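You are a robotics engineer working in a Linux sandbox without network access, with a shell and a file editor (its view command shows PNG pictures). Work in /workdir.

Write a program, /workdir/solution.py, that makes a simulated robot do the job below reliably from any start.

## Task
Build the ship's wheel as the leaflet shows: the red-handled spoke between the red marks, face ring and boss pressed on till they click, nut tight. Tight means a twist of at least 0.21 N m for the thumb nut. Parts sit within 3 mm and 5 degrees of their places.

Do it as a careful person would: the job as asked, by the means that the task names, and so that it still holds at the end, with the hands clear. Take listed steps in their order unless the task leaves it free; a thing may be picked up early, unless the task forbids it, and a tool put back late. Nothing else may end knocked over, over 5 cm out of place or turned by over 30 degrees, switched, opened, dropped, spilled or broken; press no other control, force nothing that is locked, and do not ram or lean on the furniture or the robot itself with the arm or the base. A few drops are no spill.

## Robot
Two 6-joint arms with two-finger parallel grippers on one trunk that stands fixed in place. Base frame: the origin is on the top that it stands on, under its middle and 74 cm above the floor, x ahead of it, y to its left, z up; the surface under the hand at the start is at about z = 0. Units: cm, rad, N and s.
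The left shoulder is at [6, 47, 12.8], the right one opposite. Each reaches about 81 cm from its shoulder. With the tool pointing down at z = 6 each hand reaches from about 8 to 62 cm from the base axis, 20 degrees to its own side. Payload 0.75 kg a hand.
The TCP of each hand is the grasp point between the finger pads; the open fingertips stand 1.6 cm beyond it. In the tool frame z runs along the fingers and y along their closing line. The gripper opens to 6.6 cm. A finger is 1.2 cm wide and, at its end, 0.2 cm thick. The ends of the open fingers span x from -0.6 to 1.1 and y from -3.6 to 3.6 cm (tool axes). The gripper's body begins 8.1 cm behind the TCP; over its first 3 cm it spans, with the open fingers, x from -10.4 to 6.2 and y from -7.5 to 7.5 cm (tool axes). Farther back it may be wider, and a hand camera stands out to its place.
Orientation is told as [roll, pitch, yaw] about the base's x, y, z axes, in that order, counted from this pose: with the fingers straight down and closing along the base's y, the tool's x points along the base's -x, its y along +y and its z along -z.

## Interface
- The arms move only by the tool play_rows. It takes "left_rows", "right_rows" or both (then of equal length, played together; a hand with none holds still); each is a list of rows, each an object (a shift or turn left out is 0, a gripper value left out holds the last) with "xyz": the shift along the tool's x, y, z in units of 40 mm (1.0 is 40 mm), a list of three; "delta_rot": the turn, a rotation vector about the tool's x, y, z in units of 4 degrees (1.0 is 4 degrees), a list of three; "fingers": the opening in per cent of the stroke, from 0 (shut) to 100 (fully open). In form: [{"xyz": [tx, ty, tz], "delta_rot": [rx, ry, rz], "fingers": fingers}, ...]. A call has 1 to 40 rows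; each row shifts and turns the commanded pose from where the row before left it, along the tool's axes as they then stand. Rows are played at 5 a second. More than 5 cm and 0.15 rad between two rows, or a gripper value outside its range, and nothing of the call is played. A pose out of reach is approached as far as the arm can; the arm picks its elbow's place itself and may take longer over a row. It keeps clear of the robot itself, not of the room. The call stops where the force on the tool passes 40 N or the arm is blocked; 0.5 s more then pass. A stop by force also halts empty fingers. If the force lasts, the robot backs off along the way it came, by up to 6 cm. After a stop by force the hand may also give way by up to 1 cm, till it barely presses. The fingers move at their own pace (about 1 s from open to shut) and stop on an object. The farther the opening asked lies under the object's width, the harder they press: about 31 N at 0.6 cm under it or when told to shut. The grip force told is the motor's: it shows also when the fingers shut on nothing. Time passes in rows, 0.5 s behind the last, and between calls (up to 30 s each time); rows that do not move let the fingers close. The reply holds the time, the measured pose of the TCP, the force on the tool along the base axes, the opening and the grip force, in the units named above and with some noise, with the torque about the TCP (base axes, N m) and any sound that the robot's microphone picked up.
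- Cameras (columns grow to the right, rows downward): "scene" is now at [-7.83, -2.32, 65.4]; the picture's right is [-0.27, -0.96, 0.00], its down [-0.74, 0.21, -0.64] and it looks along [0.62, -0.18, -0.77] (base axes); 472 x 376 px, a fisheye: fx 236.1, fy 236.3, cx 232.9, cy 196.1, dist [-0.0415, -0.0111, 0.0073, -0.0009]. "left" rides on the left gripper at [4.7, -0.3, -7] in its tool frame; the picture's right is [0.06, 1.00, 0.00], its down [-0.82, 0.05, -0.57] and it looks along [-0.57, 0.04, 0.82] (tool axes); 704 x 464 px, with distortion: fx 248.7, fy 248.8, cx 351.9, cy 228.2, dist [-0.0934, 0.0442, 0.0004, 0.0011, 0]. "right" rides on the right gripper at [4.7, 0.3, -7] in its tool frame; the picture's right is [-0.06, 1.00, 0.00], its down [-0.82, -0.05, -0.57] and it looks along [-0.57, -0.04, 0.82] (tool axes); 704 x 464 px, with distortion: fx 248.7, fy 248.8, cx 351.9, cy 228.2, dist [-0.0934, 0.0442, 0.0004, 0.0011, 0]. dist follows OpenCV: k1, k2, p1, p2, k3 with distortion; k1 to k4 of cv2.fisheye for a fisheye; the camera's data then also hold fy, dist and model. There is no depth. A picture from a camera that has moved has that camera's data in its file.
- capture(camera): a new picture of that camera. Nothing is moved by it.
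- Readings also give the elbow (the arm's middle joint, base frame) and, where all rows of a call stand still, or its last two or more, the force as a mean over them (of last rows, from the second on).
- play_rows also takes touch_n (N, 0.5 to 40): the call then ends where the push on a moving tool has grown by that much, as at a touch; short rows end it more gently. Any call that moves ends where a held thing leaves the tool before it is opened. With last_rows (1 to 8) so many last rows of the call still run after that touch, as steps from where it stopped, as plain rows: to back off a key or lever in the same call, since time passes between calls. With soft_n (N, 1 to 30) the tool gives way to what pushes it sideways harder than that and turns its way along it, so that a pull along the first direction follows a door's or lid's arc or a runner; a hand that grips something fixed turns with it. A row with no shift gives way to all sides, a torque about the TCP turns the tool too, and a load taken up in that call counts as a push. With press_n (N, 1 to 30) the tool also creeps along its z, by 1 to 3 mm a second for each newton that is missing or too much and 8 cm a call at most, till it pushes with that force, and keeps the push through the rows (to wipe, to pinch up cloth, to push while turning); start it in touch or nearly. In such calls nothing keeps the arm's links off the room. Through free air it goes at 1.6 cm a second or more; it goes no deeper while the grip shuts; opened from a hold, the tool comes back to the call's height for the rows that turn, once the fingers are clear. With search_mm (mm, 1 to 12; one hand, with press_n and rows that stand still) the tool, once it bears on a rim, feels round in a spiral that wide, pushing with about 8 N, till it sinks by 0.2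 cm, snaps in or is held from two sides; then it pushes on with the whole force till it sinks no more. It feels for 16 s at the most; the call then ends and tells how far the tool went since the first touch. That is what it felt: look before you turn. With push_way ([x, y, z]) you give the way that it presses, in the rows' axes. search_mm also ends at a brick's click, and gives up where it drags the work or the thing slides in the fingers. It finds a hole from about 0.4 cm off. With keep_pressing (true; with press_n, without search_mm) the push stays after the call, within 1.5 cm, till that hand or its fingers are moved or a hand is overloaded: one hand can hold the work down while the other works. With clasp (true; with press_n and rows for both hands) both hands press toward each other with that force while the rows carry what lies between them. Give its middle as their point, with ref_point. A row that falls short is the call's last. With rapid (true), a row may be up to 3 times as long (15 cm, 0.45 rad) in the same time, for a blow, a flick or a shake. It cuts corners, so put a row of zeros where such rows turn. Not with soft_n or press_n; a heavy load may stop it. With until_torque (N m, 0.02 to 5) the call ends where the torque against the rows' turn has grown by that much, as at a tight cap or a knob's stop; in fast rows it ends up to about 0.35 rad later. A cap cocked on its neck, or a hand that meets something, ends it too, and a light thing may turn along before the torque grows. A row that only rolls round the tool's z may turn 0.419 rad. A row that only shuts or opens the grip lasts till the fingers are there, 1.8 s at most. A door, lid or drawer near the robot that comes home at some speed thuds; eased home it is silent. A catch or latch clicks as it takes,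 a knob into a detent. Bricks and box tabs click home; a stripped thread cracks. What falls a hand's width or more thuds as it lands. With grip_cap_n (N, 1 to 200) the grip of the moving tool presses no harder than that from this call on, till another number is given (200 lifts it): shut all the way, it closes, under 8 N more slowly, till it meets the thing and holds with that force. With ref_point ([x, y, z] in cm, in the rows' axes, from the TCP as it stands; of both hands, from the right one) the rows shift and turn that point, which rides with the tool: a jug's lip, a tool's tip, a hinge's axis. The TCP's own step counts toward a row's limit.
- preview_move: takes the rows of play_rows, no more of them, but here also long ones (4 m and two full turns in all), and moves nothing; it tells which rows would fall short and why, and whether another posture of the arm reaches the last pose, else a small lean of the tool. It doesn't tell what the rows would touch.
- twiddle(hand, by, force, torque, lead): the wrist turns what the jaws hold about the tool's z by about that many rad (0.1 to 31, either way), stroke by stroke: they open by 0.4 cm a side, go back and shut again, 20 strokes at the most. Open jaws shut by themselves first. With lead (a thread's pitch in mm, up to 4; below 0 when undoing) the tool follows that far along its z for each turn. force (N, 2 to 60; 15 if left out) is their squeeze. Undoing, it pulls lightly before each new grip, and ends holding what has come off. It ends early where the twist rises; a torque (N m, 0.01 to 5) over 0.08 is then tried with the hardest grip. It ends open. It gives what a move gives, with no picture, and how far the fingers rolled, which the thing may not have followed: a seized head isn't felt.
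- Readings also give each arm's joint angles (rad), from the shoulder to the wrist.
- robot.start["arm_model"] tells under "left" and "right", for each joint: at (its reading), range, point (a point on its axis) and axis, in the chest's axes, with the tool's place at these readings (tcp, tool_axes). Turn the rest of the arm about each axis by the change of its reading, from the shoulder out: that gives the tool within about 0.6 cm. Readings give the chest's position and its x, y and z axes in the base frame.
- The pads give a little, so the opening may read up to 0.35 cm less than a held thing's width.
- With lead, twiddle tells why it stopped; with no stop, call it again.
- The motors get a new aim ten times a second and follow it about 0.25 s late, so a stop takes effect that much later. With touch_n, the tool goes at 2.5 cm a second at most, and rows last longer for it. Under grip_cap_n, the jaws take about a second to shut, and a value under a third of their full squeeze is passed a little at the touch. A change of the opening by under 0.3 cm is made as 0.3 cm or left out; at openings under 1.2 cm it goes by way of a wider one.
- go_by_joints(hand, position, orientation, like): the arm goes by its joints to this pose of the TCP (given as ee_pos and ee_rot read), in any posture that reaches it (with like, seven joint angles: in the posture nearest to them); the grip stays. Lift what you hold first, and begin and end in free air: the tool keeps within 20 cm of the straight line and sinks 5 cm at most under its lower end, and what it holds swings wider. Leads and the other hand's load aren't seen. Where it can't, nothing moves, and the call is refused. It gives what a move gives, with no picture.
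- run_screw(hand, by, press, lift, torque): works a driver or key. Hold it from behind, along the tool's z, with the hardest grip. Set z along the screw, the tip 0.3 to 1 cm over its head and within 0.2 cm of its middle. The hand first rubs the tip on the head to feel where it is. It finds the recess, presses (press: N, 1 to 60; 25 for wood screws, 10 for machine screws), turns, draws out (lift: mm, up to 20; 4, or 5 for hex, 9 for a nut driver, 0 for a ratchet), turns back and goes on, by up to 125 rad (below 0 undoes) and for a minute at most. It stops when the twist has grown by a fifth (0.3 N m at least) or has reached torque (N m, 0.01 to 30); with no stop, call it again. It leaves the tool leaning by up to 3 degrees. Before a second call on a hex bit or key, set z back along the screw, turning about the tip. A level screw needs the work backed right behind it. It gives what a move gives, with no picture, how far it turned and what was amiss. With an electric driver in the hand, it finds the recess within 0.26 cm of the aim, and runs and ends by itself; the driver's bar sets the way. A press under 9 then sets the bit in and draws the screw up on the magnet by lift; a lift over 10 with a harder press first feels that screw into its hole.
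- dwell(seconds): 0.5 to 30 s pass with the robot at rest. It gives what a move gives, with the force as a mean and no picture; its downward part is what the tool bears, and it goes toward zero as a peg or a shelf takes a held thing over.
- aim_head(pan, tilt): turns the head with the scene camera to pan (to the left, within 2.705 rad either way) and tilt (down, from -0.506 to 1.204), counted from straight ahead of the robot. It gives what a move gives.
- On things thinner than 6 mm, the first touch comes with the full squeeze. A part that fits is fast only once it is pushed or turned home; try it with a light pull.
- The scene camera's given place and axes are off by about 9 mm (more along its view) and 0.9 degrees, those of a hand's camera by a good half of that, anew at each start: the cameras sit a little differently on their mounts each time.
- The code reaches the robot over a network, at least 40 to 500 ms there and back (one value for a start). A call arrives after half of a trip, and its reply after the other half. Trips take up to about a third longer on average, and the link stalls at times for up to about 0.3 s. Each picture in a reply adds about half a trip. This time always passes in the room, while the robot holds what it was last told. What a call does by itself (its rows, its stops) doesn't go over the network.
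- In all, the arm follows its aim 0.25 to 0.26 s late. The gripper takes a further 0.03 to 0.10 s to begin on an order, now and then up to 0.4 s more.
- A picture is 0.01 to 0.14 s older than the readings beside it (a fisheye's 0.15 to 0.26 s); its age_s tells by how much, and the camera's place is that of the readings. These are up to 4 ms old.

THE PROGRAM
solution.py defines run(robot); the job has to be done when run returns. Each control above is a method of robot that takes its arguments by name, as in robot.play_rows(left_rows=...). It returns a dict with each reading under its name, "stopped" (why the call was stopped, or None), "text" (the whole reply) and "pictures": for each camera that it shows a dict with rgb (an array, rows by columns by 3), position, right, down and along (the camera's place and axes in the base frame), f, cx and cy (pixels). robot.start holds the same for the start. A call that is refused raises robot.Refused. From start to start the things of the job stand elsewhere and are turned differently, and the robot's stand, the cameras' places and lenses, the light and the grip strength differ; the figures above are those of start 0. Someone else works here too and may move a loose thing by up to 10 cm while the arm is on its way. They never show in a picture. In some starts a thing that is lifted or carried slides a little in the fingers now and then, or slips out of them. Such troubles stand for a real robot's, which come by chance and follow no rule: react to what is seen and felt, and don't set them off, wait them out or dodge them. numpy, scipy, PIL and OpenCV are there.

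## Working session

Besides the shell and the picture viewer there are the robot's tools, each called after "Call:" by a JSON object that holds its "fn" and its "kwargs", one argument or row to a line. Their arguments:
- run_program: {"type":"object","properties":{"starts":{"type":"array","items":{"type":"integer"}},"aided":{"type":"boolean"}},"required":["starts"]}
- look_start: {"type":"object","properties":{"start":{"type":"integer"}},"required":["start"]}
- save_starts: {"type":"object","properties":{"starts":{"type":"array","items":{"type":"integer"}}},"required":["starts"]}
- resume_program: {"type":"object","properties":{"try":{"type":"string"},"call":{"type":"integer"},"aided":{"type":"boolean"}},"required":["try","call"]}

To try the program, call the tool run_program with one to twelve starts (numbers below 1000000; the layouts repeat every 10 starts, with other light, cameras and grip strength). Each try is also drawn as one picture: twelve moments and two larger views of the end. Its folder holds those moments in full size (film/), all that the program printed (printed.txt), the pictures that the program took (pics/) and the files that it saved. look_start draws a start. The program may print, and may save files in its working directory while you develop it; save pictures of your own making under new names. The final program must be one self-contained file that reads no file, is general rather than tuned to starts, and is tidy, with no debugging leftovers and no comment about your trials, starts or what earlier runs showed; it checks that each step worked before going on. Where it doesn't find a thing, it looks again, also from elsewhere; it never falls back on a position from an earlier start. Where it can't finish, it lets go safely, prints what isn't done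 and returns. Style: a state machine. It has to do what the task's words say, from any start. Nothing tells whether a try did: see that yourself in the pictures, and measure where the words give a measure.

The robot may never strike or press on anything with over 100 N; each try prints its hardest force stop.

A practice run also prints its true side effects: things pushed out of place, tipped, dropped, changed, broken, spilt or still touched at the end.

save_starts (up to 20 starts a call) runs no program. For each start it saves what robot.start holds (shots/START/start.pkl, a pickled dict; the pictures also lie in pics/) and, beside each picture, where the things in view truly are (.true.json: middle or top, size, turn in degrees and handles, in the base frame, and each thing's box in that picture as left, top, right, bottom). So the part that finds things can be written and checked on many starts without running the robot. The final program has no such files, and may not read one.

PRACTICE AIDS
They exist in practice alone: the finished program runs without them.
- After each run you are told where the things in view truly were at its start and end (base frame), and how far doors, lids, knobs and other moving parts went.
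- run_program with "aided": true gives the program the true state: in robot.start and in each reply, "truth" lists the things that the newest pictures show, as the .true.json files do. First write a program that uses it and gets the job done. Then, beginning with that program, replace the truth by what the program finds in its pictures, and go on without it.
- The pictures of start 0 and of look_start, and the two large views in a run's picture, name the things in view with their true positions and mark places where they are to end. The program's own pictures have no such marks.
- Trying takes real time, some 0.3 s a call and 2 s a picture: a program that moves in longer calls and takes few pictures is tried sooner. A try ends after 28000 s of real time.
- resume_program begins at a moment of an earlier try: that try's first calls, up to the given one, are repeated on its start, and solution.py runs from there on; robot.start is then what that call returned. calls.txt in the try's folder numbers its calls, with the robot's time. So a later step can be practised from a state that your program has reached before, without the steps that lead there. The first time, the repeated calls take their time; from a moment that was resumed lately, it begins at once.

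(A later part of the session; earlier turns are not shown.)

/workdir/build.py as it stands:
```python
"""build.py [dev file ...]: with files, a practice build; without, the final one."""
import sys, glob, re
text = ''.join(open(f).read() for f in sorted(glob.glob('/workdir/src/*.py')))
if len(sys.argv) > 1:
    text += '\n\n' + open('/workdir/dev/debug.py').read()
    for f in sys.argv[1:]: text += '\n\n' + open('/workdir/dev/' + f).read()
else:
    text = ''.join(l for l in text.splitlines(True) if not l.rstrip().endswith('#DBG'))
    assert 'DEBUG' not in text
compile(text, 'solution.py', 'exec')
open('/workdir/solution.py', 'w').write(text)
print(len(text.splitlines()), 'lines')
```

```bash
cd /workdir; cat src/c_models.py src/d_parts.py
```

```text
# ---------------------------------------------------------------- shapes

def line_edge(start, end, count):
    start, end = np.array(start, float), np.array(end, float)
    shares = np.arange(1, count + 1)[:, None] / (count + 1)
    return np.c_[start + shares * (end - start), np.tile(unit(end - start), (count, 1))]


def arc_edge(radius, height, count, start=0.0, end=2 * PI, middle=(0, 0)):
    angles = start + (end - start) * (np.arange(count) + 0.5) / count
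    cos, sin = np.cos(angles), np.sin(angles)
    return np.c_[middle[0] + radius * cos, middle[1] + radius * sin, np.full(count, height), -sin, cos, 0 * cos]


def circle(radius, height, count=24):
    return arc_edge(radius, height, count)[:, :3]


def moved(frame, outline):
    return np.c_[carry(frame, outline[:, :3]), outline[:, 3:] @ frame[:3, :3].T]


def unobstructed(outline, eye, filled, distances):
    """The part of an outline from which the way to the eye is free."""
    ways = outline[:, None, :3] + distances[:, None] * unit(eye - outline[:, :3])[:, None]
    return outline[~filled(ways).any(1)]


class Turned:
    """A shape turned about the z of its lathe frame, given by its section (radius, height).

    Its outline is made of its creases (circles), the given further edges and, where it is smooth, its silhouette.
    """
    CELL = 0.02

    def __init__(self, section, creases, spacing, smooth=False, further=(), lathe=np.eye(4)):
        self.section, self.lathe = np.array(section, float), lathe
        self.radius, self.height = self.section.max(0)
        self.fixed = np.vstack([arc_edge(r, z, max(12, int(2 * PI * r / spacing))) for r, z in creases] + list(further))
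        solid = np.zeros((int(self.height / self.CELL) + 9, int(self.radius / self.CELL) + 9), np.uint8)
        both_sides = np.vstack([self.section, self.section[::-1] * [-1, 1]]) if smooth else self.section
        cv2.fillPoly(solid, [(both_sides / self.CELL + [0, 4]).round().astype(np.int32)], 1)
        self.solid = cv2.erode(solid, np.ones((5, 5), np.uint8)).astype(bool)
        self.skin = np.zeros((0, 4))
        for start, end in zip(self.section[:-1], self.section[1:]):
            if smooth and end[1] > start[1]:
                count = max(1, round(norm(end - start) / spacing))
                places = start + (np.arange(count)[:, None] + 0.5) / count * (end - start)
                normals = np.tile(unit(end - start)[::-1] * [1, -1], (count, 1))
                self.skin = np.vstack([self.skin, np.c_[places, normals]])

    def filled(self, points):
        points = carry(inv(self.lathe), points)
        rows = np.clip(points[..., 2] / self.CELL + 4.5, 0, len(self.solid) - 1)
        columns = np.minimum(np.hypot(points[..., 0], points[..., 1]) / self.CELL + 0.5, self.solid.shape[1] - 1)
        return self.solid[rows.astype(int), columns.astype(int)]

    def outline(self, eye):
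        edges, spot = [self.fixed], carry(inv(self.lathe), eye)
        r, z, outward, upward = self.skin.T
        cosine = (r + upward / outward * (z - spot[2])) / max(norm(spot[:2]), 1e-6)
        for side in (1, -1):
            angles = bearing(spot) + side * np.arccos(np.clip(cosine, -1, 1))
            points = np.c_[r * np.cos(angles), r * np.sin(angles), z]
            normals = np.c_[outward * np.cos(angles), outward * np.sin(angles), upward]
            edges.append(np.c_[points, unit(np.cross(normals, spot - points))][np.abs(cosine) < 1])
        return unobstructed(moved(self.lathe, np.vstack(edges)), eye, self.filled, np.geomspace(0.08, 3, 16))


class Dome(Turned):
    """A convex turned shape without creases: its outline is its silhouette."""

    def __init__(self, section):
        super().__init__(section, section[1:2], 0.2, smooth=True)
        self.cloud = np.vstack([circle(r, z, 48) for r, z in section])

    def outline(self, eye):
        towards = unit(self.cloud.mean(0) - eye)
        outward = circle(1, 0, 64) @ turn_between(-UP, towards).T
        rays = (self.cloud - eye) / ((self.cloud - eye) @ towards)[:, None]
        return np.c_[self.cloud[(rays @ outward.T).argmax(0)], np.cross(outward, towards)]


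class WheelShape:
    """The wheel back and the parts (shape, place) that are on it; x runs along the slot between the red marks.

    The edges of the parts that centre themselves count as the wheel's. The spokes have play, so they only hide edges.
    """
    OUTER, INNER, HUB, POST, BASE, SLOT = 9.6, 7.43, 3.0, 1.2, 10.0, 0.65
    TOP, SLOT_FLOOR, FLOOR, STUD_TOP, PIN_TOP, PIN_CIRCLE = 3.25, 2.07, 1.13, 6.0, 4.1, 8.52
    PITCH = PI / 4
    PIN = Turned([(0, 0), (0.285, 0), (0.285, 0.7), (0.2, 0.85), (0, 0.85)], [(0.285, 0)], 0.15, smooth=True)
    STUD = Turned([(0, 0), (0.4, 0), (0.4, 2.55), (0.3, 2.7), (0, 2.7)], [(0.4, 0), (0.3, 2.7)], 0.2, smooth=True)

    def __init__(self, parts=()):
        half = self.PITCH / 2
        edges = [arc_edge(self.INNER, self.FLOOR, 10, -half, half), arc_edge(self.HUB, self.FLOOR, 4, -half, half),
                 arc_edge(self.HUB, self.TOP, 3, half - 0.1, half + 0.1),
                 arc_edge(self.HUB, self.SLOT_FLOOR, 3, -0.15, 0.15),
                 arc_edge(self.POST, self.TOP + 0.07, 3, -half, half), arc_edge(self.BASE, -0.1, 5, -half, half)]
        for radius in () if any(shape is RING_SHAPE for shape, _ in parts) else (self.OUTER, self.INNER):
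            gap = np.arcsin((self.SLOT + 0.15) / radius)
            edges += [arc_edge(radius, self.TOP, 12, gap, self.PITCH - gap),
                      arc_edge(radius, self.SLOT_FLOOR, 2, -0.04, 0.04)]
        for y in (self.SLOT, -self.SLOT):
            edges += [line_edge((self.INNER, y, self.TOP), (self.OUTER, y, self.TOP), 7),
                      line_edge((self.INNER, y, self.SLOT_FLOOR), (self.OUTER, y, self.SLOT_FLOOR), 4),
                      line_edge((1.6, y, self.TOP), (self.HUB - 0.1, y, self.TOP), 4)]
        self.fixed = np.vstack([moved(level((0, 0, 0), k * self.PITCH), np.vstack(edges)) for k in range(8)])
        pins = [self.PIN_CIRCLE * heading(half + k * PI / 2) + self.TOP * UP for k in range(4)]
        self.pieces = [(self.PIN, pose(pin)) for pin in pins] + [(self.STUD, pose((0, 0, 3.3)))]
        self.pieces += [(shape, place) for shape, place in parts if shape is not SPOKE_SHAPE]
        self.spokes = [(shape, place) for shape, place in parts if shape is SPOKE_SHAPE]
        self.recent = (np.full(3, np.inf), None)

    def filled(self, points):
        radius = np.hypot(points[..., 0], points[..., 1])
        aside = np.abs(radius * np.sin(wrap(np.arctan2(points[..., 1], points[..., 0]), self.PITCH)))
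        raised = (radius < self.HUB - 0.03) | ((radius > self.INNER + 0.03) & (radius < self.OUTER - 0.03))
        slotted = (aside < self.SLOT + 0.03) & (radius > self.POST - 0.03)
        floor = np.where(radius < self.BASE - 0.03, self.FLOOR, -1)
        result = points[..., 2] < np.where(raised, np.where(slotted, self.SLOT_FLOOR, self.TOP), floor)
        for shape, place in self.pieces + self.spokes:
            result |= shape.filled(carry(inv(place), points))
        return result

    def outline(self, eye):
        if norm(eye - self.recent[0]) > 0.3:
            edges = [moved(place, shape.outline(carry(inv(place), eye))[::3 if shape in (PLATE_SHAPE, NUT_SHAPE) else 1])
                     for shape, place in self.pieces]
            distances = np.r_[0.1, 0.2, np.arange(0.35, 6, 0.3)]
            self.recent = (eye, unobstructed(np.vstack([self.fixed] + edges), eye, self.filled, distances))
        return self.recent[1]


EYELETS = [WheelShape.PIN_CIRCLE * heading(k * PI / 2) + 1.27 * UP for k in range(4)]
SPOKE_SHAPE = Turned(
    [(0, 0), (0.54, 0), (0.56, 1.95), (0.72, 2.23), (0.71, 2.46), (0.51, 2.79), (0.6, 3.34), (0.72, 4.03),
     (0.58, 4.86), (0.51, 5.35), (0.73, 5.68), (0.72, 5.81), (0.55, 6.09), (0.56, 8.75), (0.73, 8.75), (0.73, 9.11),
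     (0.45, 9.55), (0.57, 10.34), (0.68, 11.31), (0.73, 12.06), (0.64, 12.8), (0.36, 13.26), (0, 13.26)],
    [(0.54, 0), (0.73, 8.75), (0.36, 13.26)], 0.15, smooth=True, lathe=pose((-4.03, 0, 0), turn([0, PI / 2, 0])))
RING_SHAPE = Turned(
    [(7.4, 0), (9.6, 0), (9.6, 0.9), (9.3, 1.2), (7.7, 1.2), (7.4, 0.9), (7.4, 0)],
    [(9.6, 0), (7.4, 0), (9.6, 0.9), (7.4, 0.9), (9.3, 1.2), (7.7, 1.2)], 0.6,
    further=[arc_edge(radius, eyelet[2], 10, middle=eyelet) for eyelet in EYELETS for radius in (0.335, 0.575)])
PLATE_SHAPE = Turned([(0.445, 0), (2.8, 0), (2.8, 0.78), (2.6, 1), (0.445, 1), (0.445, 0)],
                     [(2.8, 0), (2.8, 0.78), (2.6, 1), (0.445, 1), (0.445, 0)], 0.15)
NUT_SHAPE = Turned([(0.4, 0), (1.48, 0), (1.48, 1), (0.4, 1), (0.4, 0)],
                   [(1.48, 0), (1.48, 1), (0.4, 1), (0.4, 0)], 0.12)
BOSS_SHAPE = Dome([(0, 0), (1.31, 0), (1.31, 0.92), (1.15, 1.26), (0.905, 1.51), (0.46, 1.665), (0, 1.715)])


# ---------------------------------------------------------------- finding the parts

class Part:
    """A kind of thing: its shape, and the colours that it shows at given points (probes).

    It is looked for at the given heights, by the edges at the height of its face, on a grid of that cell.
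    least is the share of its outline that has to be found.
    """
    DOUBT = (1, 1, 1, 0.05, 0.05, 0.001)
    SIDES = [pose()]
    LEANS = [pose(rotation=turn(0.25 * heading(k * PI / 3))) for k in range(6)]
    SWINGS = np.arange(-4, 5) * 0.1
    YAWS = (0,)

    def __init__(self, name, shape, probes, face, heights=(0.6, 4), cell=0.15, least=0.55):
        self.name, self.shape, self.probes = name, shape, probes
        self.face, self.heights, self.cell, self.least = face, heights, cell, least

    def looks_right(self, view, frame):
        """Whether the colours are right, as far as they are in sight."""
        seen = [(test, view.colours(carry(frame, points))) for points, test in self.probes]
        return all(len(colours) == 0 or test(colours).mean() > 0.45 for test, colours in seen)

    def shows_colours(self, view, frame):
        return all(len(view.colours(carry(frame, points))) > len(points) / 3 for points, _ in self.probes)

    def confirms(self, view, fit):
        return fit.good(self.least) and -0.6 < fit.pose[2, 3] < 9 and self.looks_right(view, fit.pose)

    def fit(self, view, guesses, reach):
        return best_fit(view, self.shape, guesses, self.DOUBT, reach)

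    def locate(self, view, guess, reach):
        """Fits the part about a guess whose distance and tilt are in doubt."""
        def about(frames):
            return self.fit(view, [shifted(frame, farther * unit(frame[:3, 3] - view.eye))
                                   for frame in frames for farther in (0, -0.5, 0.5, -1, 1)], reach)

        fit = max((about([guess @ side]) for side in self.SIDES), key=Fit.merit)
        for frames in ([levelled(fit.pose)], [levelled(guess) @ side @ lean for side in self.SIDES for lean in self.LEANS]):
            if frames and fit.good(0.25) and not fit.good(0.8):
                other = about(frames)
                fit = other if other.merit() > 1.07 * fit.merit() else fit
        return fit

    def in_fingers(self, view, tool, held, grasp, play):
        """Fits the part in the fingers; where it doesn't look as before, it is searched for as if it had slid."""
        def pinched(frame):
            slip = carry(inv(frame) @ tool, UP) - carry(grasp, UP)
            return abs(slip[2]) < 0.65 and abs((inv(tool) @ frame - held)[1, 3]) < 0.3

        fit = fit_outline(view, self.shape, tool @ held, play)
        if fit.good(0.85):
            return fit
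        slid = [tool @ pose((0, 0, 1 + drop), turn([0, angle, 0])) @ pose((0, 0, -1)) @ held
                for drop in (0, -0.4, 0.4) for angle in self.SWINGS]
        others = [self.fit(view, slid, 30)] + [fit_outline(view, self.shape, tool @ shifted(held, drop * UP), play)
                                               for drop in (-0.3, 0.3)]
        other = max((one for one in others if pinched(one.pose)), key=Fit.merit, default=fit)
        if DEBUG: DEBUG.log("  slid?", fit.quality, other.quality, DEBUG.mm(offset(fit.pose, other.pose)))  #DBG
        return other if other.good(max(0.6, fit.quality + 0.1), 0.7 * fit.count) else fit

    def sweep(self, view, middle, half, height, count):
        """The places on a level plane at which the picture looks most like this part."""
        plane = pose((middle[0], middle[1], height + self.face))
        colours, seen, places = view.laid_onto(plane, half, self.cell)
        border = int(10 / self.cell) + 2
        size = len(seen)
        maps = np.pad(edge_maps(colours) * seen, ((0, 0), (border, border), (border, border)))
        shades = [np.pad(cv2.GaussianBlur((test(colours) * seen).astype(np.float32), (0, 0), 1), border)
                  for _, test in self.probes]
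        outline = self.shape.outline(np.array([0.5, 0, 500]))
        outline = outline[np.abs(outline[:, 2] - self.face) < 0.35]
        outline = outline[::1 + len(outline) // 70]

        def mean_at(layers, points):
            cells = (points[:, :2] / self.cell).round().astype(int) + border
            return sum(layer[y:y + size, x:x + size] for layer, (x, y) in zip(layers, cells)) / len(cells)

        best, yaws = np.zeros((size, size), np.float32), np.zeros((size, size))
        for yaw in self.YAWS:
            turned = level((0, 0, 0), yaw)
            edges = moved(turned, outline)
            score = 2 * mean_at([maps[b] for b in direction_bins(np.cross(edges[:, 3:], UP))], edges)
            for shade, (points, _) in zip(shades, self.probes):
                score += mean_at([shade] * len(points), carry(turned, points)) / len(shades)
            yaws[score > best], best = yaw, np.maximum(best, score)
        found = []
        for _ in range(count):
            cell = np.unravel_index(best.argmax(), best.shape)
            found.append(level(carry(plane, places[cell]) - self.face * UP, yaws[cell]))
            best[norm(places - places[cell], axis=-1) < 1.2] = 0
        return found

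    def find_all(self, view, middle, half, wanted):
        """Fits of the parts of this kind that lie about the middle, in places that are wanted."""
        fits = []
        for height in self.heights:
            guesses = []
            for guess in self.sweep(view, middle, half, height, 40):
                if (len(guesses) < 4 and wanted(guess) and self.looks_right(view, guess)
                        and not any(self.overlap(guess, other) for other in guesses)):
                    guesses.append(guess)
            fits += [fit for fit in (self.locate(view, guess, 6) for guess in guesses)
                     if self.confirms(view, fit) and self.shows_colours(view, fit.pose) and wanted(fit.pose)]
            if any(fit.good(0.75) for fit in fits):
                break
        return fits

    def overlap(self, one, other):
        return norm((one - other)[:2, 3]) < self.shape.radius


class Spoke(Part):
    DOUBT = (1, 1, 1, 0.001, 0.05, 0.1)
    SIDES = [pose(), level((5.2, 0, 0), PI)]
    LEANS = [nudge((0, 0, 0, 0, slope, 0)) for slope in (0.2, -0.2, 0.4, -0.4)]
    YAWS = np.arange(0, 2 * PI, 0.07)

    def __init__(self, name, handle_colour):
        shank, handle = (line_edge((start, 0, 0.2), (end, 0, 0.2), 9)[:, :3] + np.outer([-0.3, 0, 0.3] * 3, (0, 1, 0))
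                         for start, end in ((-4, 4.6), (5, 9)))
        super().__init__(name, SPOKE_SHAPE, [(shank, is_spoke_wood), (handle, handle_colour)], 0, (2.3, 0.9, 4))

    def overlap(self, one, other):
        middle = carry(inv(one) @ other, (2.6, 0, 0))
        return abs(middle[0] - 2.6) < 8 and abs(middle[1]) < 0.9 and abs(one[:3, 0] @ other[:3, 0]) > 0.97


class Boss(Part):
    """A dome's outline doesn't show how it leans."""
    DOUBT = (1, 1, 1, 0.003, 0.003, 0.001)
    LEANS, SWINGS = [], [0]

    def in_fingers(self, view, tool, held, grasp, play):
        """The glossy foot shows a second edge; of two outlines that fit, the outer one is true."""
        fit = super().in_fingers(view, tool, held, grasp, play)
        outer = fit_outline(view, self.shape, shifted(fit.pose, 0.4 * unit(view.eye - fit.pose[:3, 3])), self.DOUBT, (3, 2, 2))
        return outer if outer.good(max(0.8, fit.quality - 0.1)) else fit


class Ring(Part):
    """The ring's edges lie close together, so its eyelets are found first."""
    DOUBT = (1, 1, 1, 0.1, 0.1, 0.2)

    def locate(self, view, guess, reach):
        return self.fit(view, [guess], reach)

    def fit(self, view, guesses, reach):
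        guess, cell = guesses[0], 0.06
        plane = guess @ pose(EYELETS[0][2] * UP)
        colours, seen, places = view.laid_onto(plane, 11, cell)
        radius = np.hypot(*np.mgrid[-12:13, -12:13]) * cell
        pattern = -1.5 * (radius < 0.27) + ((radius > 0.33) & (radius < 0.53)) - 0.3 * (radius > 0.61)
        match = np.pad(cv2.matchTemplate(np.log(colours[..., 1] + 20), pattern.astype(np.float32),
                                         cv2.TM_CCOEFF_NORMED), 12) * seen
        peaks = (match > 0.5) & (match == cv2.dilate(match, np.ones((15, 15))))
        peaks &= np.abs(norm(places, axis=-1) - WheelShape.PIN_CIRCLE) < 1.3
        spots, strengths = places[peaks], match[peaks] ** 3
        if len(spots) < 2:
            return Fit(guess)
        angles = bearing(spots.T)
        agreement = (np.abs(wrap(angles - angles[:, None], PI / 2)) < 0.2) * strengths
        yaw = wrap(angles[agreement.sum(1).argmax()], PI / 2)
        guess = guess @ level((0, 0, 0), yaw)
        near = [(np.abs(wrap(angles - yaw - k * PI / 2)) < 0.2) * strengths for k in range(4)]
        eyelets = [eyelet for eyelet, weights in zip(EYELETS, near) if weights.any()]
        pixels = view.project(carry(plane, [spots[weights.argmax()] for weights in near if weights.any()]))
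        if len(eyelets) < 2:
            return Fit(guess)
        change = least_squares(lambda six: np.r_[2 * (view.project(carry(guess @ nudge(six), eyelets)) - pixels).ravel(),
                                                 six / self.DOUBT], np.zeros(6), loss="soft_l1").x
        return fit_outline(view, self.shape, guess @ nudge(change), self.DOUBT, (2, 2, 2))


SPOKE = Spoke("spoke", is_spoke_wood)
RED_SPOKE = Spoke("red-handled spoke", is_red)
RING = Ring("face ring", RING_SHAPE, [(circle(8.5, 1.2), is_dark_wood)], 1.1, (1.2, 3.6), cell=0.25)
PLATE = Part("hub plate", PLATE_SHAPE, [(circle(1.6, 1, 12), is_brass)], 0.95)
NUT = Part("thumb nut", NUT_SHAPE, [(circle(0.95, 1, 12), is_grey)], 1, cell=0.1)
BOSS = Boss("boss", BOSS_SHAPE, [(circle(0.7, 1.55, 12), is_red)], 0.9, cell=0.12, least=0.75)


class Wheel(Part):
    """The wheel back, with what has been put on it."""
    MARKS = np.array([(x, y, 3.25) for x in (7.8, 8.5, 9.1) for y in (-1.7, -1.1, 1.1, 1.7)]
                     + [(x, 0, 3.0) for x in (11, 12, 13)])

    def __init__(self, parts=()):
        super().__init__("wheel back", WheelShape(parts), [(circle(8.5, 3.25), is_dark_wood), (circle(5.2, 2.3), is_blue)],
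                         3.25, cell=0.3)

    def follow(self, view, guess):
        """Fits the wheel near where it was."""
        spread = (1, 1, 1, 0.05, 0.05, 0.05)
        fit = fit_outline(view, self.shape, guess, spread)
        if fit.good(0.7):
            return fit
        guesses = [shifted(guess, height * UP) for height in (0, -0.25, 0.25, -0.5, 0.5, -0.75, 0.75)]
        return max(fit, best_fit(view, self.shape, guesses, spread, 20), key=lambda one: one.quality)

    def find(self, view, middle, yaw=None):
        """Fits the wheel wherever it lies about the middle; the red marks or the red handle tell its turn."""
        middle = self.sweep(view, middle, 16, 0, 1)[0][:3, 3]
        guesses = [level(middle + height * UP, yaw) for yaw in np.arange(9) * PI / 36 for height in (-1.2, 0, 1.2)]
        fits = [fit_outline(view, self.shape, guess, (2, 2, 2, 0.1, 0.1, 0.1), (10, 8, 6, 4, 3, 2))
                for guess in search_outline(view, self.shape, guesses, 12, 4)]
        frame = max(fits, key=lambda one: one.quality, default=Fit(guesses[0])).pose
        turns = [frame @ level((0, 0, 0), k * PI / 4) for k in range(8)]
        red = [is_red(view.colours(carry(one, self.MARKS))).sum() for one in turns]
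        if max(red) >= 2:
            return self.follow(view, turns[np.argmax(red)])
        if yaw is not None:
            return self.follow(view, min(turns, key=lambda one: abs(wrap(bearing(one[:, 0]) - yaw))))
        return Fit(frame)
```

```bash
cd /workdir; cat src/a_geometry.py src/b_view.py; cat dev/debug.py dev/lib.py dev/show.py dev/st.py dev/lg.sh
```

```text
"""Builds the ship's wheel: spokes, face ring, hub plate, thumb nut and boss.

The parts are found by fitting models of their edges to the pictures. The same fits calibrate each
arm and its camera. A state machine takes the leaflet's steps in order and checks each of them.
Lengths are in cm, angles in rad; a pose is a 4 x 4 matrix, in the base frame unless named otherwise.
"""
from copy import copy
from dataclasses import dataclass
from functools import cached_property
from itertools import product

import cv2
import numpy as np
from numpy.linalg import inv, norm
from scipy.optimize import least_squares
from scipy.spatial.transform import Rotation

PI = np.pi
UP = np.array([0.0, 0.0, 1.0])
DOWNWARD = np.diag([-1.0, 1.0, -1.0])


class Trouble(Exception):
    """A step did not go as planned."""


class PartLost(Trouble):
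    """The part to be taken is not where it was thought to be."""


class WheelLost(Trouble):
    """The wheel is not where it was."""


# ---------------------------------------------------------------- geometry

def pose(position=(0, 0, 0), rotation=np.eye(3)):
    result = np.eye(4)
    result[:3, :3], result[:3, 3] = rotation, position
    return result


def turn(vector):
    return cv2.Rodrigues(np.array(vector, float))[0]


def turn_z(angle):
    return turn([0, 0, angle])


def turn_vector(rotation):
    return Rotation.from_matrix(rotation).as_rotvec()


def nudge(six):
    return pose(six[:3], turn(six[3:6]))


def shifted(frame, shift):
    return pose(shift) @ frame


def lifted(frame, height):
    return shifted(frame, max(0, height - frame[2, 3]) * UP)


def difference(goal, now):
    """Shift and turn, along the base axes, that lead from one pose to another."""
    return np.r_[goal[:3, 3] - now[:3, 3], turn_vector(goal[:3, :3] @ now[:3, :3].T)]


def offset(place, frame):
    """Shift and turn of a frame from a place, along the place's axes."""
    away = inv(place) @ frame
    return np.r_[away[:3, 3], turn_vector(away[:3, :3])]


def carry(frame, points):
    return np.asarray(points) @ frame[:3, :3].T + frame[:3, 3]


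def unit(vectors):
    return vectors / np.maximum(norm(vectors, axis=-1, keepdims=True), 1e-9)


def heading(angle):
    return np.array([np.cos(angle), np.sin(angle), 0.0])


def bearing(vector):
    return np.arctan2(vector[1], vector[0])


def wrap(angle, period=2 * PI):
    return (angle + period / 2) % period - period / 2


def turn_between(start, end):
    axis = np.cross(start, end)
    return turn(unit(axis) * np.arctan2(norm(axis), np.dot(start, end)))


def level(position, yaw=0.0):
    return pose(position, turn_z(yaw))


def levelled(frame):
    return level(frame[:3, 3], bearing(frame[:, 0]))


def tilt(frame):
    return np.arccos(np.clip(frame[2, 2], -1, 1))


def tool_axes(yaw, pitch=0.0):
    """Fingers down, the camera looking along yaw; a positive pitch makes it look more steeply down."""
    return turn_z(yaw) @ turn([0, pitch, 0]) @ DOWNWARD


def slopes(function, at, step=1e-4):
    value = function(at)
    return value, np.array([(function(at + step * e) - value) / step for e in np.eye(len(at))]).T


# ---------------------------------------------------------------- colours

def tints(colours):
    """The logarithms of red over green and of green over blue."""
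    logs = np.log(colours + 12)
    return logs[..., 0] - logs[..., 1], logs[..., 1] - logs[..., 2]


def is_glaring(colours):
    return colours[..., 0] > 240


def is_red(colours):
    red, yellow = tints(colours)
    return red - yellow > np.where(is_glaring(colours), 0.15, np.where(red > 0.5, 0.45, np.inf))


def is_dark_wood(colours):
    return tints(colours)[0] > 0.17


def is_spoke_wood(colours):
    """Redder than the pale wood of the rack or, in a glare, yellower."""
    red, yellow = tints(colours)
    return ((red > 0.33) | (is_glaring(colours) & (yellow > 0.34))) & ~is_red(colours)


def is_blue(colours):
    return tints(colours)[1] < -0.1


def is_brass(colours):
    return (tints(colours)[1] > 0.42) | is_glaring(colours)


def is_grey(colours):
    return np.hypot(*tints(colours)) < 0.25


def without_cast(image):
    """Takes the camera's colour cast out of a picture, going by what is nearly grey in it."""
    colours = image[::4, ::4].reshape(-1, 3)
    grey = colours[is_grey(colours) & (colours.min(1) > 70) & (colours.max(1) < 240)]
    return image * np.median(grey[:, :1] / grey, axis=0) if len(grey) > 100 else image


# ---------------------------------------------------------------- pictures

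class View:
    """A picture with its lens, its camera's pose and a mask of what is hidden in it."""

    def __init__(self, picture):
        self.image = without_cast(cv2.GaussianBlur(picture["rgb"].astype(np.float32), (0, 0), 0.7))
        self.size = np.array(self.image.shape[1::-1])
        self.focus = np.array([picture["f"], picture.get("fy", picture["f"])])
        self.centre = np.array([picture["cx"], picture["cy"]])
        self.dist = np.array(picture.get("dist", np.zeros(5)), float)
        self.fisheye = picture.get("model") == "fisheye"
        axes = np.array([picture["right"], picture["down"], picture["along"]]).T
        self.pose = pose(picture["position"], Rotation.from_matrix(axes).as_matrix())
        self.hidden = np.zeros(self.image.shape[:2], np.uint8)
        self.tool = None

    @property
    def eye(self):
        return self.pose[:3, 3]

    @cached_property
    def edges(self):
        return edge_maps(self.image)

    def project(self, points):
        local = (points - self.eye) @ self.pose[:3, :3]
        flat = np.clip(local[..., :2] / np.maximum(local[..., 2:], 0.05), -8, 8)
        r2, k = (flat ** 2).sum(-1, keepdims=True), self.dist
        if self.fisheye:
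            radius = np.sqrt(r2) + 1e-9
            angle = np.arctan(radius)
            bent = flat * angle * np.polyval([k[3], k[2], k[1], k[0], 1], angle ** 2) / radius
        else:
            x, y = flat[..., :1], flat[..., 1:]
            bent = flat * (1 + r2 * (k[0] + r2 * (k[1] + r2 * k[4])))
            bent += np.concatenate([2 * k[2] * x * y + k[3] * (r2 + 2 * x * x),
                                    2 * k[3] * x * y + k[2] * (r2 + 2 * y * y)], -1)
        return bent * self.focus + self.centre

    def ray(self, pixel):
        """The direction in which a pixel looks."""
        flat = ((np.asarray(pixel, float) - self.centre) / self.focus).reshape(1, 1, 2)
        if self.fisheye:
            flat = cv2.fisheye.undistortPoints(flat, np.eye(3), self.dist)
        else:
            flat = cv2.undistortPointsIter(flat, np.eye(3), self.dist, None, None, (3, 30, 1e-8))
        return self.pose[:3, :3] @ unit(np.r_[flat.ravel(), 1])

    def sample(self, pixels, image=None):
        grid = np.clip(pixels, -9, 9999).reshape(len(pixels), -1, 2).astype(np.float32)
        values = cv2.remap(self.image if image is None else image, grid, None, cv2.INTER_LINEAR,
                           borderMode=cv2.BORDER_REPLICATE)
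        return values.reshape(pixels.shape[:-1] + values.shape[2:])

    def shows(self, pixels):
        inside = np.all((pixels > 2) & (pixels < self.size - 3), -1)
        return inside & (self.sample(pixels, self.hidden) == 0)

    def colours(self, points):
        """The colours at those of the points that are in sight."""
        pixels = self.project(np.reshape(points, (-1, 3)))
        return self.sample(pixels)[self.shows(pixels)]

    def hide(self, pixels, margin=3):
        corners = np.clip(pixels, -5000, 5000).round().astype(np.int32)
        cv2.fillPoly(self.hidden, [corners], 255)
        cv2.polylines(self.hidden, [corners], True, 255, 2 * margin + 1)

    def without(self, shape, frame):
        """The view with a turned shape masked, so that its edges are not taken for those of another."""
        masked, count = copy(self), 48 if shape.radius > 5 else 16
        masked.hidden = self.hidden.copy()
        circles = [self.project(carry(frame @ shape.lathe, circle(r, z, count))) for r, z in shape.section]
        for one, other in zip(circles[:-1], circles[1:]):
            for i in range(count):
                masked.hide(np.array([one[i - 1], one[i], other[i], other[i - 1]]), 2)
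        return masked

    def laid_onto(self, frame, half, cell):
        """The picture laid onto the x-y plane of a frame: colours, what is in sight, and the cells' places there."""
        steps = np.arange(-half, half + cell / 2, cell)
        places = np.stack([*np.meshgrid(steps, steps), np.zeros((len(steps),) * 2)], -1)
        pixels = self.project(carry(frame, places))
        return self.sample(pixels), self.shows(pixels), places

    def place_edges(self, frame, outline):
        """Pixels and normals of an outline (rows of point and tangent) that stands at frame."""
        pixels = self.project(carry(frame, outline[:, :3]))
        along = unit(self.project(carry(frame, outline[:, :3] + 0.01 * outline[:, 3:])) - pixels)
        return pixels, along[:, ::-1] * [1, -1]

    def find_edges(self, pixels, normals, reach, darker_ahead=False):
        """The likeliest edge on each normal: its pixel and its contrast."""
        steps = np.arange(-reach - 1.5, reach + 1.6, 0.5)
        line = pixels[:, None] + steps[:, None] * normals[:, None]
        beside = 1.2 * normals[:, None, ::-1] * [1, -1]
        colour = (self.sample(line - beside) + self.sample(line) + self.sample(line + beside)) / 3
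        change = (colour[:, 3:-1] - colour[:, 1:-3] + colour[:, 4:] - colour[:, :-4]) / 3
        steps = steps[2:-2]
        strength = np.sqrt((change ** 2).mean(-1) + 3 * change.var(-1))
        if darker_ahead:
            strength *= change.sum(-1) < 0
        contrast = strength / (colour[:, 2:-2].mean(-1) + 30)
        peaks = (strength[:, 1:-1] >= strength[:, 2:]) & (strength[:, 1:-1] > strength[:, :-2])
        score = peaks * np.sqrt(contrast[:, 1:-1]) * np.exp(-0.75 * (steps[1:-1] / reach) ** 2)
        each, best = np.arange(len(pixels)), score.argmax(1) + 1
        before, top, after = (strength[each, best + i] for i in (-1, 0, 1))
        shift = steps[best] + 0.5 * np.clip(0.5 * (before - after) / np.minimum(before - 2 * top + after, -1e-6),
                                            -0.5, 0.5)
        return pixels + shift[:, None] * normals, contrast[each, best] * (score.max(1) > 0)


class Fit:
    """A model's pose in a picture, the share of its outline found there, and the count of points in sight."""

    def __init__(self, frame, quality=0.0, count=0):
        self.pose, self.quality, self.count = frame, quality, count

    def good(self, quality=0.6, count=25):
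        return self.quality >= quality and self.count >= count

    def merit(self):
        return self.quality * np.sqrt(self.count)


def edge_weights(contrast, misses, reach):
    return np.minimum(contrast / 0.08, 1) * (contrast > 0.015) / (1 + (misses / (0.3 * reach)) ** 2) ** 2


def fit_outline(view, model, guess, spread, reaches=(7, 5, 3, 2, 2)):
    """Moves a model onto the picture's edges. spread is the doubt of the guess, along its own axes."""
    frame, firmness = guess, 1 / np.asarray(spread, float) ** 2
    for reach in reaches:
        outline = model.outline(carry(inv(frame), view.eye))
        pixels, normals = view.place_edges(frame, outline)
        seen = view.shows(pixels)
        if seen.sum() < 8:
            return Fit(guess)
        points, normals = outline[seen, :3], normals[seen]
        targets, contrast = view.find_edges(pixels[seen], normals, reach)
        for _ in range(3):
            misses, by_shift = slopes(
                lambda shift: ((view.project(carry(frame, points + shift)) - targets) * normals).sum(1), np.zeros(3))
            slope = np.c_[by_shift, np.cross(points, by_shift)]
            weights = edge_weights(contrast, misses, reach)
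            frame = frame @ nudge(-np.linalg.solve(slope.T @ (slope * weights[:, None]) + np.diag(firmness),
                                                   slope.T @ (weights * misses) + firmness * offset(guess, frame)))
    found = (np.abs(misses) < 0.9) & (contrast > 0.02)
    if DEBUG: DEBUG.fit(view, frame, points, found, type(model).__name__)  #DBG
    return Fit(frame, found.mean(), len(found))


def edge_maps(image):
    """For each of eight directions, how clearly an edge with that normal passes each pixel (about 0 to 1)."""
    level = np.log(cv2.GaussianBlur(image, (0, 0), 0.8) + 25)
    gx, gy = cv2.Sobel(level, -1, 1, 0) / 8, cv2.Sobel(level, -1, 0, 1) / 8
    xx, xy, yy = (4 * (a * b).mean(2) - 3 * a.mean(2) * b.mean(2) for a, b in ((gx, gx), (gx, gy), (gy, gy)))
    across = [np.minimum(np.sqrt(np.abs(c * c * xx + 2 * c * s * xy + s * s * yy)) / 0.06, 1).astype(np.float32)
              for c, s, _ in map(heading, np.arange(8) * PI / 8)]
    return np.array([cv2.GaussianBlur(across[i] - 0.7 * across[(i + 4) % 8], (0, 0), 1.3) for i in range(8)])


def direction_bins(normals):
    return np.round(bearing(normals.T) / PI * 8).astype(int) % 8


def search_outline(view, model, guesses, reach, keep=1):
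    """Slides each guess across the picture by up to reach pixels; gives those that meet the most edges."""
    maps = np.pad(view.edges * (view.hidden == 0), ((0, 0), (reach, reach), (reach, reach)))
    results = []
    for guess in guesses:
        outline = model.outline(carry(inv(guess), view.eye))
        pixels, normals = view.place_edges(guess, outline[::1 + len(outline) // 250])
        seen = np.all((pixels > 0) & (pixels < view.size - 1), -1)
        if seen.sum() < 8:
            continue
        score = sum(maps[b, y:y + 2 * reach + 1:2, x:x + 2 * reach + 1:2]
                    for b, (x, y) in zip(direction_bins(normals[seen]), pixels[seen].round().astype(int)))
        row, column = np.unravel_index(score.argmax(), score.shape)
        middle = pixels[seen].mean(0)
        start, end = view.ray(middle), view.ray(middle + [2 * column - reach, 2 * row - reach])
        swung = pose(view.eye, turn_between(start, end)) @ pose(-view.eye) @ guess
        results.append((score.max() / len(pixels), pose(swung[:3, 3], guess[:3, :3])))
    return [frame for _, frame in sorted(results, key=lambda result: -result[0])[:keep]]


def best_fit(view, model, guesses, spread, reach, keep=3):
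    """Searches about the guesses, then fits the most promising of them."""
    fits = [fit_outline(view, model, frame, spread, (4, 3, 2, 2))
            for frame in search_outline(view, model, guesses, reach, keep)]
    return max(fits, key=Fit.merit, default=Fit(guesses[0]))
import pickle, time, os
np.set_printoptions(precision=3, suppress=True, linewidth=220)
class Spy:
    def __init__(s, robot):
        s.r = robot; s.start = robot.start; s.Refused = robot.Refused; s.n = 0; s.t = robot.start.get('time', 0); s.truth = robot.start.get('truth')
    def __getattr__(s, name):
        def call(**k):
            brief = {a: (len(b) if a.endswith('rows') and isinstance(b, list) else b) for a, b in k.items() if a not in ('like', 'position', 'orientation')}
            try: r = getattr(s.r, name)(**k)
            except s.Refused as e:
                DEBUG.log('REFUSED', name, brief, e); raise
            s.n += 1; s.t = r.get('time', s.t); s.truth = r.get('truth') or s.truth
            if name == 'capture': s.rgb = r['pictures'][k['camera']]
            extra = {a: b for a, b in r.items() if not a.startswith(('left_', 'right_', 'chest', 'head', 'left joints', 'right joints')) and a not in ('time', 'text', 'pictures', 'truth', 'taken') and b is not None}
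            h = k.get('hand') or ('left' if 'left_rows' in k else 'right')
            print(s.n, s.t, name, brief, *([r[h + '_ee_pos'], 'F', r[h + '_ft_force'], 'M', r[h + '_moment'], r[h + '_opening'], r[h + '_grip_force']] if h + '_ee_pos' in r else []), extra or '', file=DEBUG.calls, flush=True)
            extra.pop('stops so far', None)
            if extra: DEBUG.log('   >>', name, str(extra)[:300])
            return r
        return call
class Debug:
    def __init__(s):
        s.f = open('log.txt', 'w'); s.calls = open('mycalls.txt', 'w'); s.les = open('lessons.txt', 'w'); s.k = 0; s.robot = None; os.makedirs('v', exist_ok=True); s.pending = None
    def wrap(s, robot):
        s.robot = Spy(robot); return s.robot
    def log(s, *a):
        print('[%d %.0f v%d]' % (s.robot.n, s.robot.t, s.k), *[np.round(x, 3) if isinstance(x, (float, np.floating)) else x for x in a], file=s.f, flush=True)
    def view(s, arm, view):
        s.flush(); s.k += 1; view.number = s.k; view.fits = []; pic = s.robot.rgb
        cv2.imwrite('v/%03d.jpg' % s.k, pic['rgb'][..., ::-1], [1, 95])
        s.pending = (view, dict({a: b for a, b in pic.items() if a != 'rgb'}, pose=view.pose.copy(), tool=view.tool, hidden=cv2.imencode('.png', view.hidden)[1], side=arm and arm.side, opening=arm and arm.opening, truth=s.robot.truth))
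        s.flush()
    def flush(s):
        if s.pending: pickle.dump(dict(s.pending[1], fits=s.pending[0].fits), open('v/%03d.pkl' % s.pending[0].number, 'wb'))
    def fit(s, view, frame, points, found, name):
        if hasattr(view, 'fits'): view.fits.append((name, frame, view.project(carry(frame, points)).astype(np.float16), found))
    def step(s, arm, goal, change):
        print(s.robot.n, arm.side[0], (change * 1000).round(0), ((arm.joints - goal) * 1000).round(0), (10 * difference(arm.chain.forward(arm.joints), arm.chain.forward(goal))[:3]).round(1), '|', *goal.round(3), s.job.arm.opening, s.now, file=s.les, flush=True)
    def true(s, name):
        return [t for t in (s.robot.truth or []) if t['name'] == name]
DEBUG = Debug()
def _mm(six): return np.r_[six[:3] * 10, np.degrees(six[3:])].round(1)
def _brief(part, step=None):
    name = {'boss': 'red boss', 'red-handled spoke': 'red handled spoke'}.get(part.name, part.name); w = DEBUG.true('wheel back')
    T = DEBUG.true(name)
    if name == 'spoke' and w: T = [t for t in T if norm(np.subtract(t['centre'], w[0]['centre'])) < 13 and abs(wrap(np.radians(t['yaw'] - w[0]['yaw']) - bearing((step or DEBUG.job.step).place[:, 0]))) < .35]
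    return ' '.join('T%s %d/%d' % (np.round(np.array(t['centre']) - ([*w[0]['centre'][:2], 0] if w and name != 'wheel back' else 0), 1).tolist(), t['yaw'], t['tilt']) for t in T)
def _state(job, state):
    DEBUG.job = job; DEBUG.now = state.__name__; DEBUG.log('==', state.__name__, job.part.name if job.steps else '', len(job.steps), job.arm.side)
DEBUG.mm, DEBUG.brief, DEBUG.state = _mm, _brief, _state
def _trouble(job, trouble):
    DEBUG.log('!! TROUBLE', trouble)
    try:
        r = job.robot.r.capture(camera='scene'); DEBUG.robot.n += 1
        cv2.imwrite('v/%03d_scene.jpg' % DEBUG.k, r['pictures']['scene']['rgb'][..., ::-1], [1, 95])
        name = {'boss': 'red boss', 'red-handled spoke': 'red handled spoke'}.get(job.part.name, job.part.name)
        DEBUG.log('   truth', [(t['centre'], t['yaw'], t['tilt']) for t in r.get('truth') or [] if t['name'] in (name, 'wheel back')])
    except Exception as e: DEBUG.log('   no scene', e)
DEBUG.trouble = _trouble
import glob, pickle, time
text=''.join(open(f).read() for f in sorted(glob.glob('/workdir/src/*.py')))
exec(compile(text,'src','exec'))
np.set_printoptions(precision=2, suppress=True, linewidth=200)
class _D:
    def fit(s, view, frame, points, found, name):
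        if hasattr(view,'fits'): view.fits.append((name, frame, view.project(carry(frame, points)), found))
    def log(s,*a): print(*a)
DEBUG=_D()
def load(run,n):
    run=glob.glob(f'/workdir/runs/{run.replace("_","_start")}')[0]
    d=pickle.load(open(f'{run}/v/{n:03d}.pkl','rb')); d['rgb']=cv2.imread(f'{run}/v/{n:03d}.jpg')[...,::-1]
    v=View(d); v.pose=d['pose']; v.tool=d['tool']; v.hidden=cv2.imdecode(d['hidden'],0); v.fits=[]; v.truth=d['truth']; v.old=d['fits']; v.rgb=d['rgb']; v.opening=d['opening']; v.side=d['side']
    return v
def draw(v, items, S=1, crop=None):
    im=cv2.resize(np.ascontiguousarray(v.rgb[...,::-1]),None,fx=S,fy=S,interpolation=cv2.INTER_CUBIC)
    for shape,frame in items:
        o=shape.outline(carry(inv(frame),v.eye))
        for p in v.project(carry(frame,o[:,:3])): cv2.circle(im,tuple((((p+.5)*S-.5)*16).astype(int)),10,(0,255,0),-1,cv2.LINE_AA,4)
    if crop is not None:
        x,y,h=(np.array(crop)*S).astype(int); im=np.pad(im,((h,h),(h,h),(0,0)))[y:y+2*h,x:x+2*h]
    return im
def tile(ims,c):
    H=max(i.shape[0] for i in ims); W=max(i.shape[1] for i in ims); M=np.zeros(((len(ims)+c-1)//c*H,c*W,3),np.uint8)
    for k,i in enumerate(ims): M[k//c*H:k//c*H+i.shape[0],k%c*W:k%c*W+i.shape[1]]=i
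    cv2.imwrite('/workdir/tmp/m.png',M)
def true_spokes(v):
    return [(t['name'],level(np.array(t['centre'])-2.55*heading(np.radians(t['yaw']+90)),np.radians(t['yaw']+90))) for t in v.truth if 'spoke' in t['name']]
import re
def logged(run,what,part=''):
    out=[]; state=''
    for l in open(glob.glob('/workdir/runs/'+run.replace('_','_start'))[0]+'/log.txt'):
        m=re.match(r'\[\d+ \d+ v(\d+)\] (.*)',l)
        if not m: continue
        if m[2].startswith('== '): state=m[2]
        if m[2].startswith(what) and part in state: out.append(int(m[1]))
    return sorted(set(out))
class Plot:
    C=dict(r=(0,0,255),m=(255,0,255),b=(255,0,0),g=(0,160,0),k=(0,0,0),c=(200,200,0),y=(0,170,255))
    def __init__(s,title,xr,yr,step=.1,W=440):
        s.im=np.full((W,W,3),255,np.uint8); s.xr,s.yr,s.W=xr,yr,W
        for x in np.arange(np.ceil(xr[0]/step)*step,xr[1],step): cv2.line(s.im,s.p(x,yr[0]),s.p(x,yr[1]),(220,220,220)); cv2.putText(s.im,'%.1f'%x,(s.p(x,0)[0]-8,W-3),0,.33,0)
        for y in np.arange(np.ceil(yr[0]/step)*step,yr[1],step): cv2.line(s.im,s.p(xr[0],y),s.p(xr[1],y),(220,220,220)); cv2.putText(s.im,'%.1f'%y,(0,s.p(0,y)[1]),0,.33,0)
        cv2.putText(s.im,title,(40,14),0,.5,0)
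    def p(s,x,y): return int((x-s.xr[0])/(s.xr[1]-s.xr[0])*s.W), int(s.W-(y-s.yr[0])/(s.yr[1]-s.yr[0])*s.W)
    def plot(s,x,y,mk='o',color='k',ms=3):
        if np.isfinite(x+y): cv2.circle(s.im,s.p(x,y),2,s.C[color],-1) if mk=='o' else cv2.drawMarker(s.im,s.p(x,y),s.C[color],{'s':3,'^':5,'x':1}[mk],6)
"""show.py RUN N [N ...] [-s scale] [-c cols] [-p]: views with their last fits"""
import sys, pickle, cv2, numpy as np, glob
a=sys.argv[1:]; opt={'-s':'1','-c':'2','-f':'3'}
for k in list(opt):
    if k in a: i=a.index(k); opt[k]=a[i+1]; del a[i:i+2]
run=glob.glob(f'/workdir/runs/{a[0]}*')[0] if '_' not in a[0] else glob.glob(f'/workdir/runs/{a[0].replace("_","_start")}')[0]
S=float(opt['-s']); ims=[]
for n in a[1:]:
    im=cv2.imread(f'{run}/v/{int(n):03d}.jpg'); d=pickle.load(open(f'{run}/v/{int(n):03d}.pkl','rb'))
    im=cv2.resize((255*(im/255.)**.8).astype(np.uint8),None,fx=S,fy=S,interpolation=cv2.INTER_CUBIC if S>1 else cv2.INTER_AREA)
    best={}
    for name,fr,uv,found in d['fits']:
        key=(name,)+tuple(np.round(fr[:2,3]/2.5))
        if key not in best or found.mean()>=best[key][1].mean()-.03: best[key]=(uv,found)
    for uv,found in sorted(best.values(),key=lambda b:-b[1].mean())[:int(opt['-f'])]:
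        for p,f in zip(uv.astype(float),found): cv2.circle(im,tuple((((p+.5)*S-.5)*16).astype(int)),10,(0,255,0) if f else (255,0,255),-1,cv2.LINE_AA,4)
    cv2.putText(im,n,(3,14),0,.5,(255,0,255),1); ims.append(im)
c=int(opt['-c']); H=max(i.shape[0] for i in ims); W=max(i.shape[1] for i in ims); M=np.zeros(((len(ims)+c-1)//c*H,c*W,3),np.uint8)
for k,i in enumerate(ims): M[k//c*H:k//c*H+i.shape[0],k%c*W:k%c*W+i.shape[1]]=i
cv2.imwrite('/workdir/tmp/m.png',M)
"""st.py RUN...: setbacks, rounds of lining up, step errors"""
import sys,glob,re,numpy as np
np.set_printoptions(precision=1,suppress=True,linewidth=200)
for pat in sys.argv[1:]:
  for d in sorted(glob.glob(f'/workdir/runs/{pat}*')):
    L=open(d+'/log.txt').read().splitlines(); rounds=[]; state=''; tr=[]; part=''
    for l in L:
        m=re.match(r'\[\d+ (\d+) v(\d+)\] (.*)',l)
        if not m: continue
        if m[3].startswith('== '):
            state=m[3].split()[1]; part=m[3].split()[2] if len(m[3].split())>2 else ''
            if state=='line_up': rounds.append(-1)
        if state=='line_up' and m[3].startswith('  off'): rounds[-1]+=1
        if 'TROUBLE' in l: tr.append(f'v{m[2]} {part}/{state}: {m[3][11:50]}')
    print(d[-11:].split('/')[-1], 'rounds',''.join(map(lambda r:'%x'%max(r,0),rounds)), L[-1][:30]); [print('     ',t) for t in tr]
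#!/bin/bash
# lg.sh RUN FROM TO : log lines between two views
awk -v a=$2 -v b=$3 '{match($0,/v[0-9]+\]/); v=substr($0,RSTART+1,RLENGTH-2)+0; if(RSTART&&v>=a&&v<=b) print}' /workdir/runs/${1/_/_start}/log.txt | grep -v -E "${4:-wheel 0|slid\?}" | cut -c1-190
```

```bash
cd /workdir; export OMP_NUM_THREADS=1 OPENBLAS_NUM_THREADS=1; cp -r src tmp/src_v5; python3 build.py; grep -n "DEBUG\|DBG" solution.py; awk 'length>125' solution.py | wc -l; python3 -m pyflakes solution.py 2>&1 | head
```

```text
1674 lines
1
python3.13: No module named pyflakes
```

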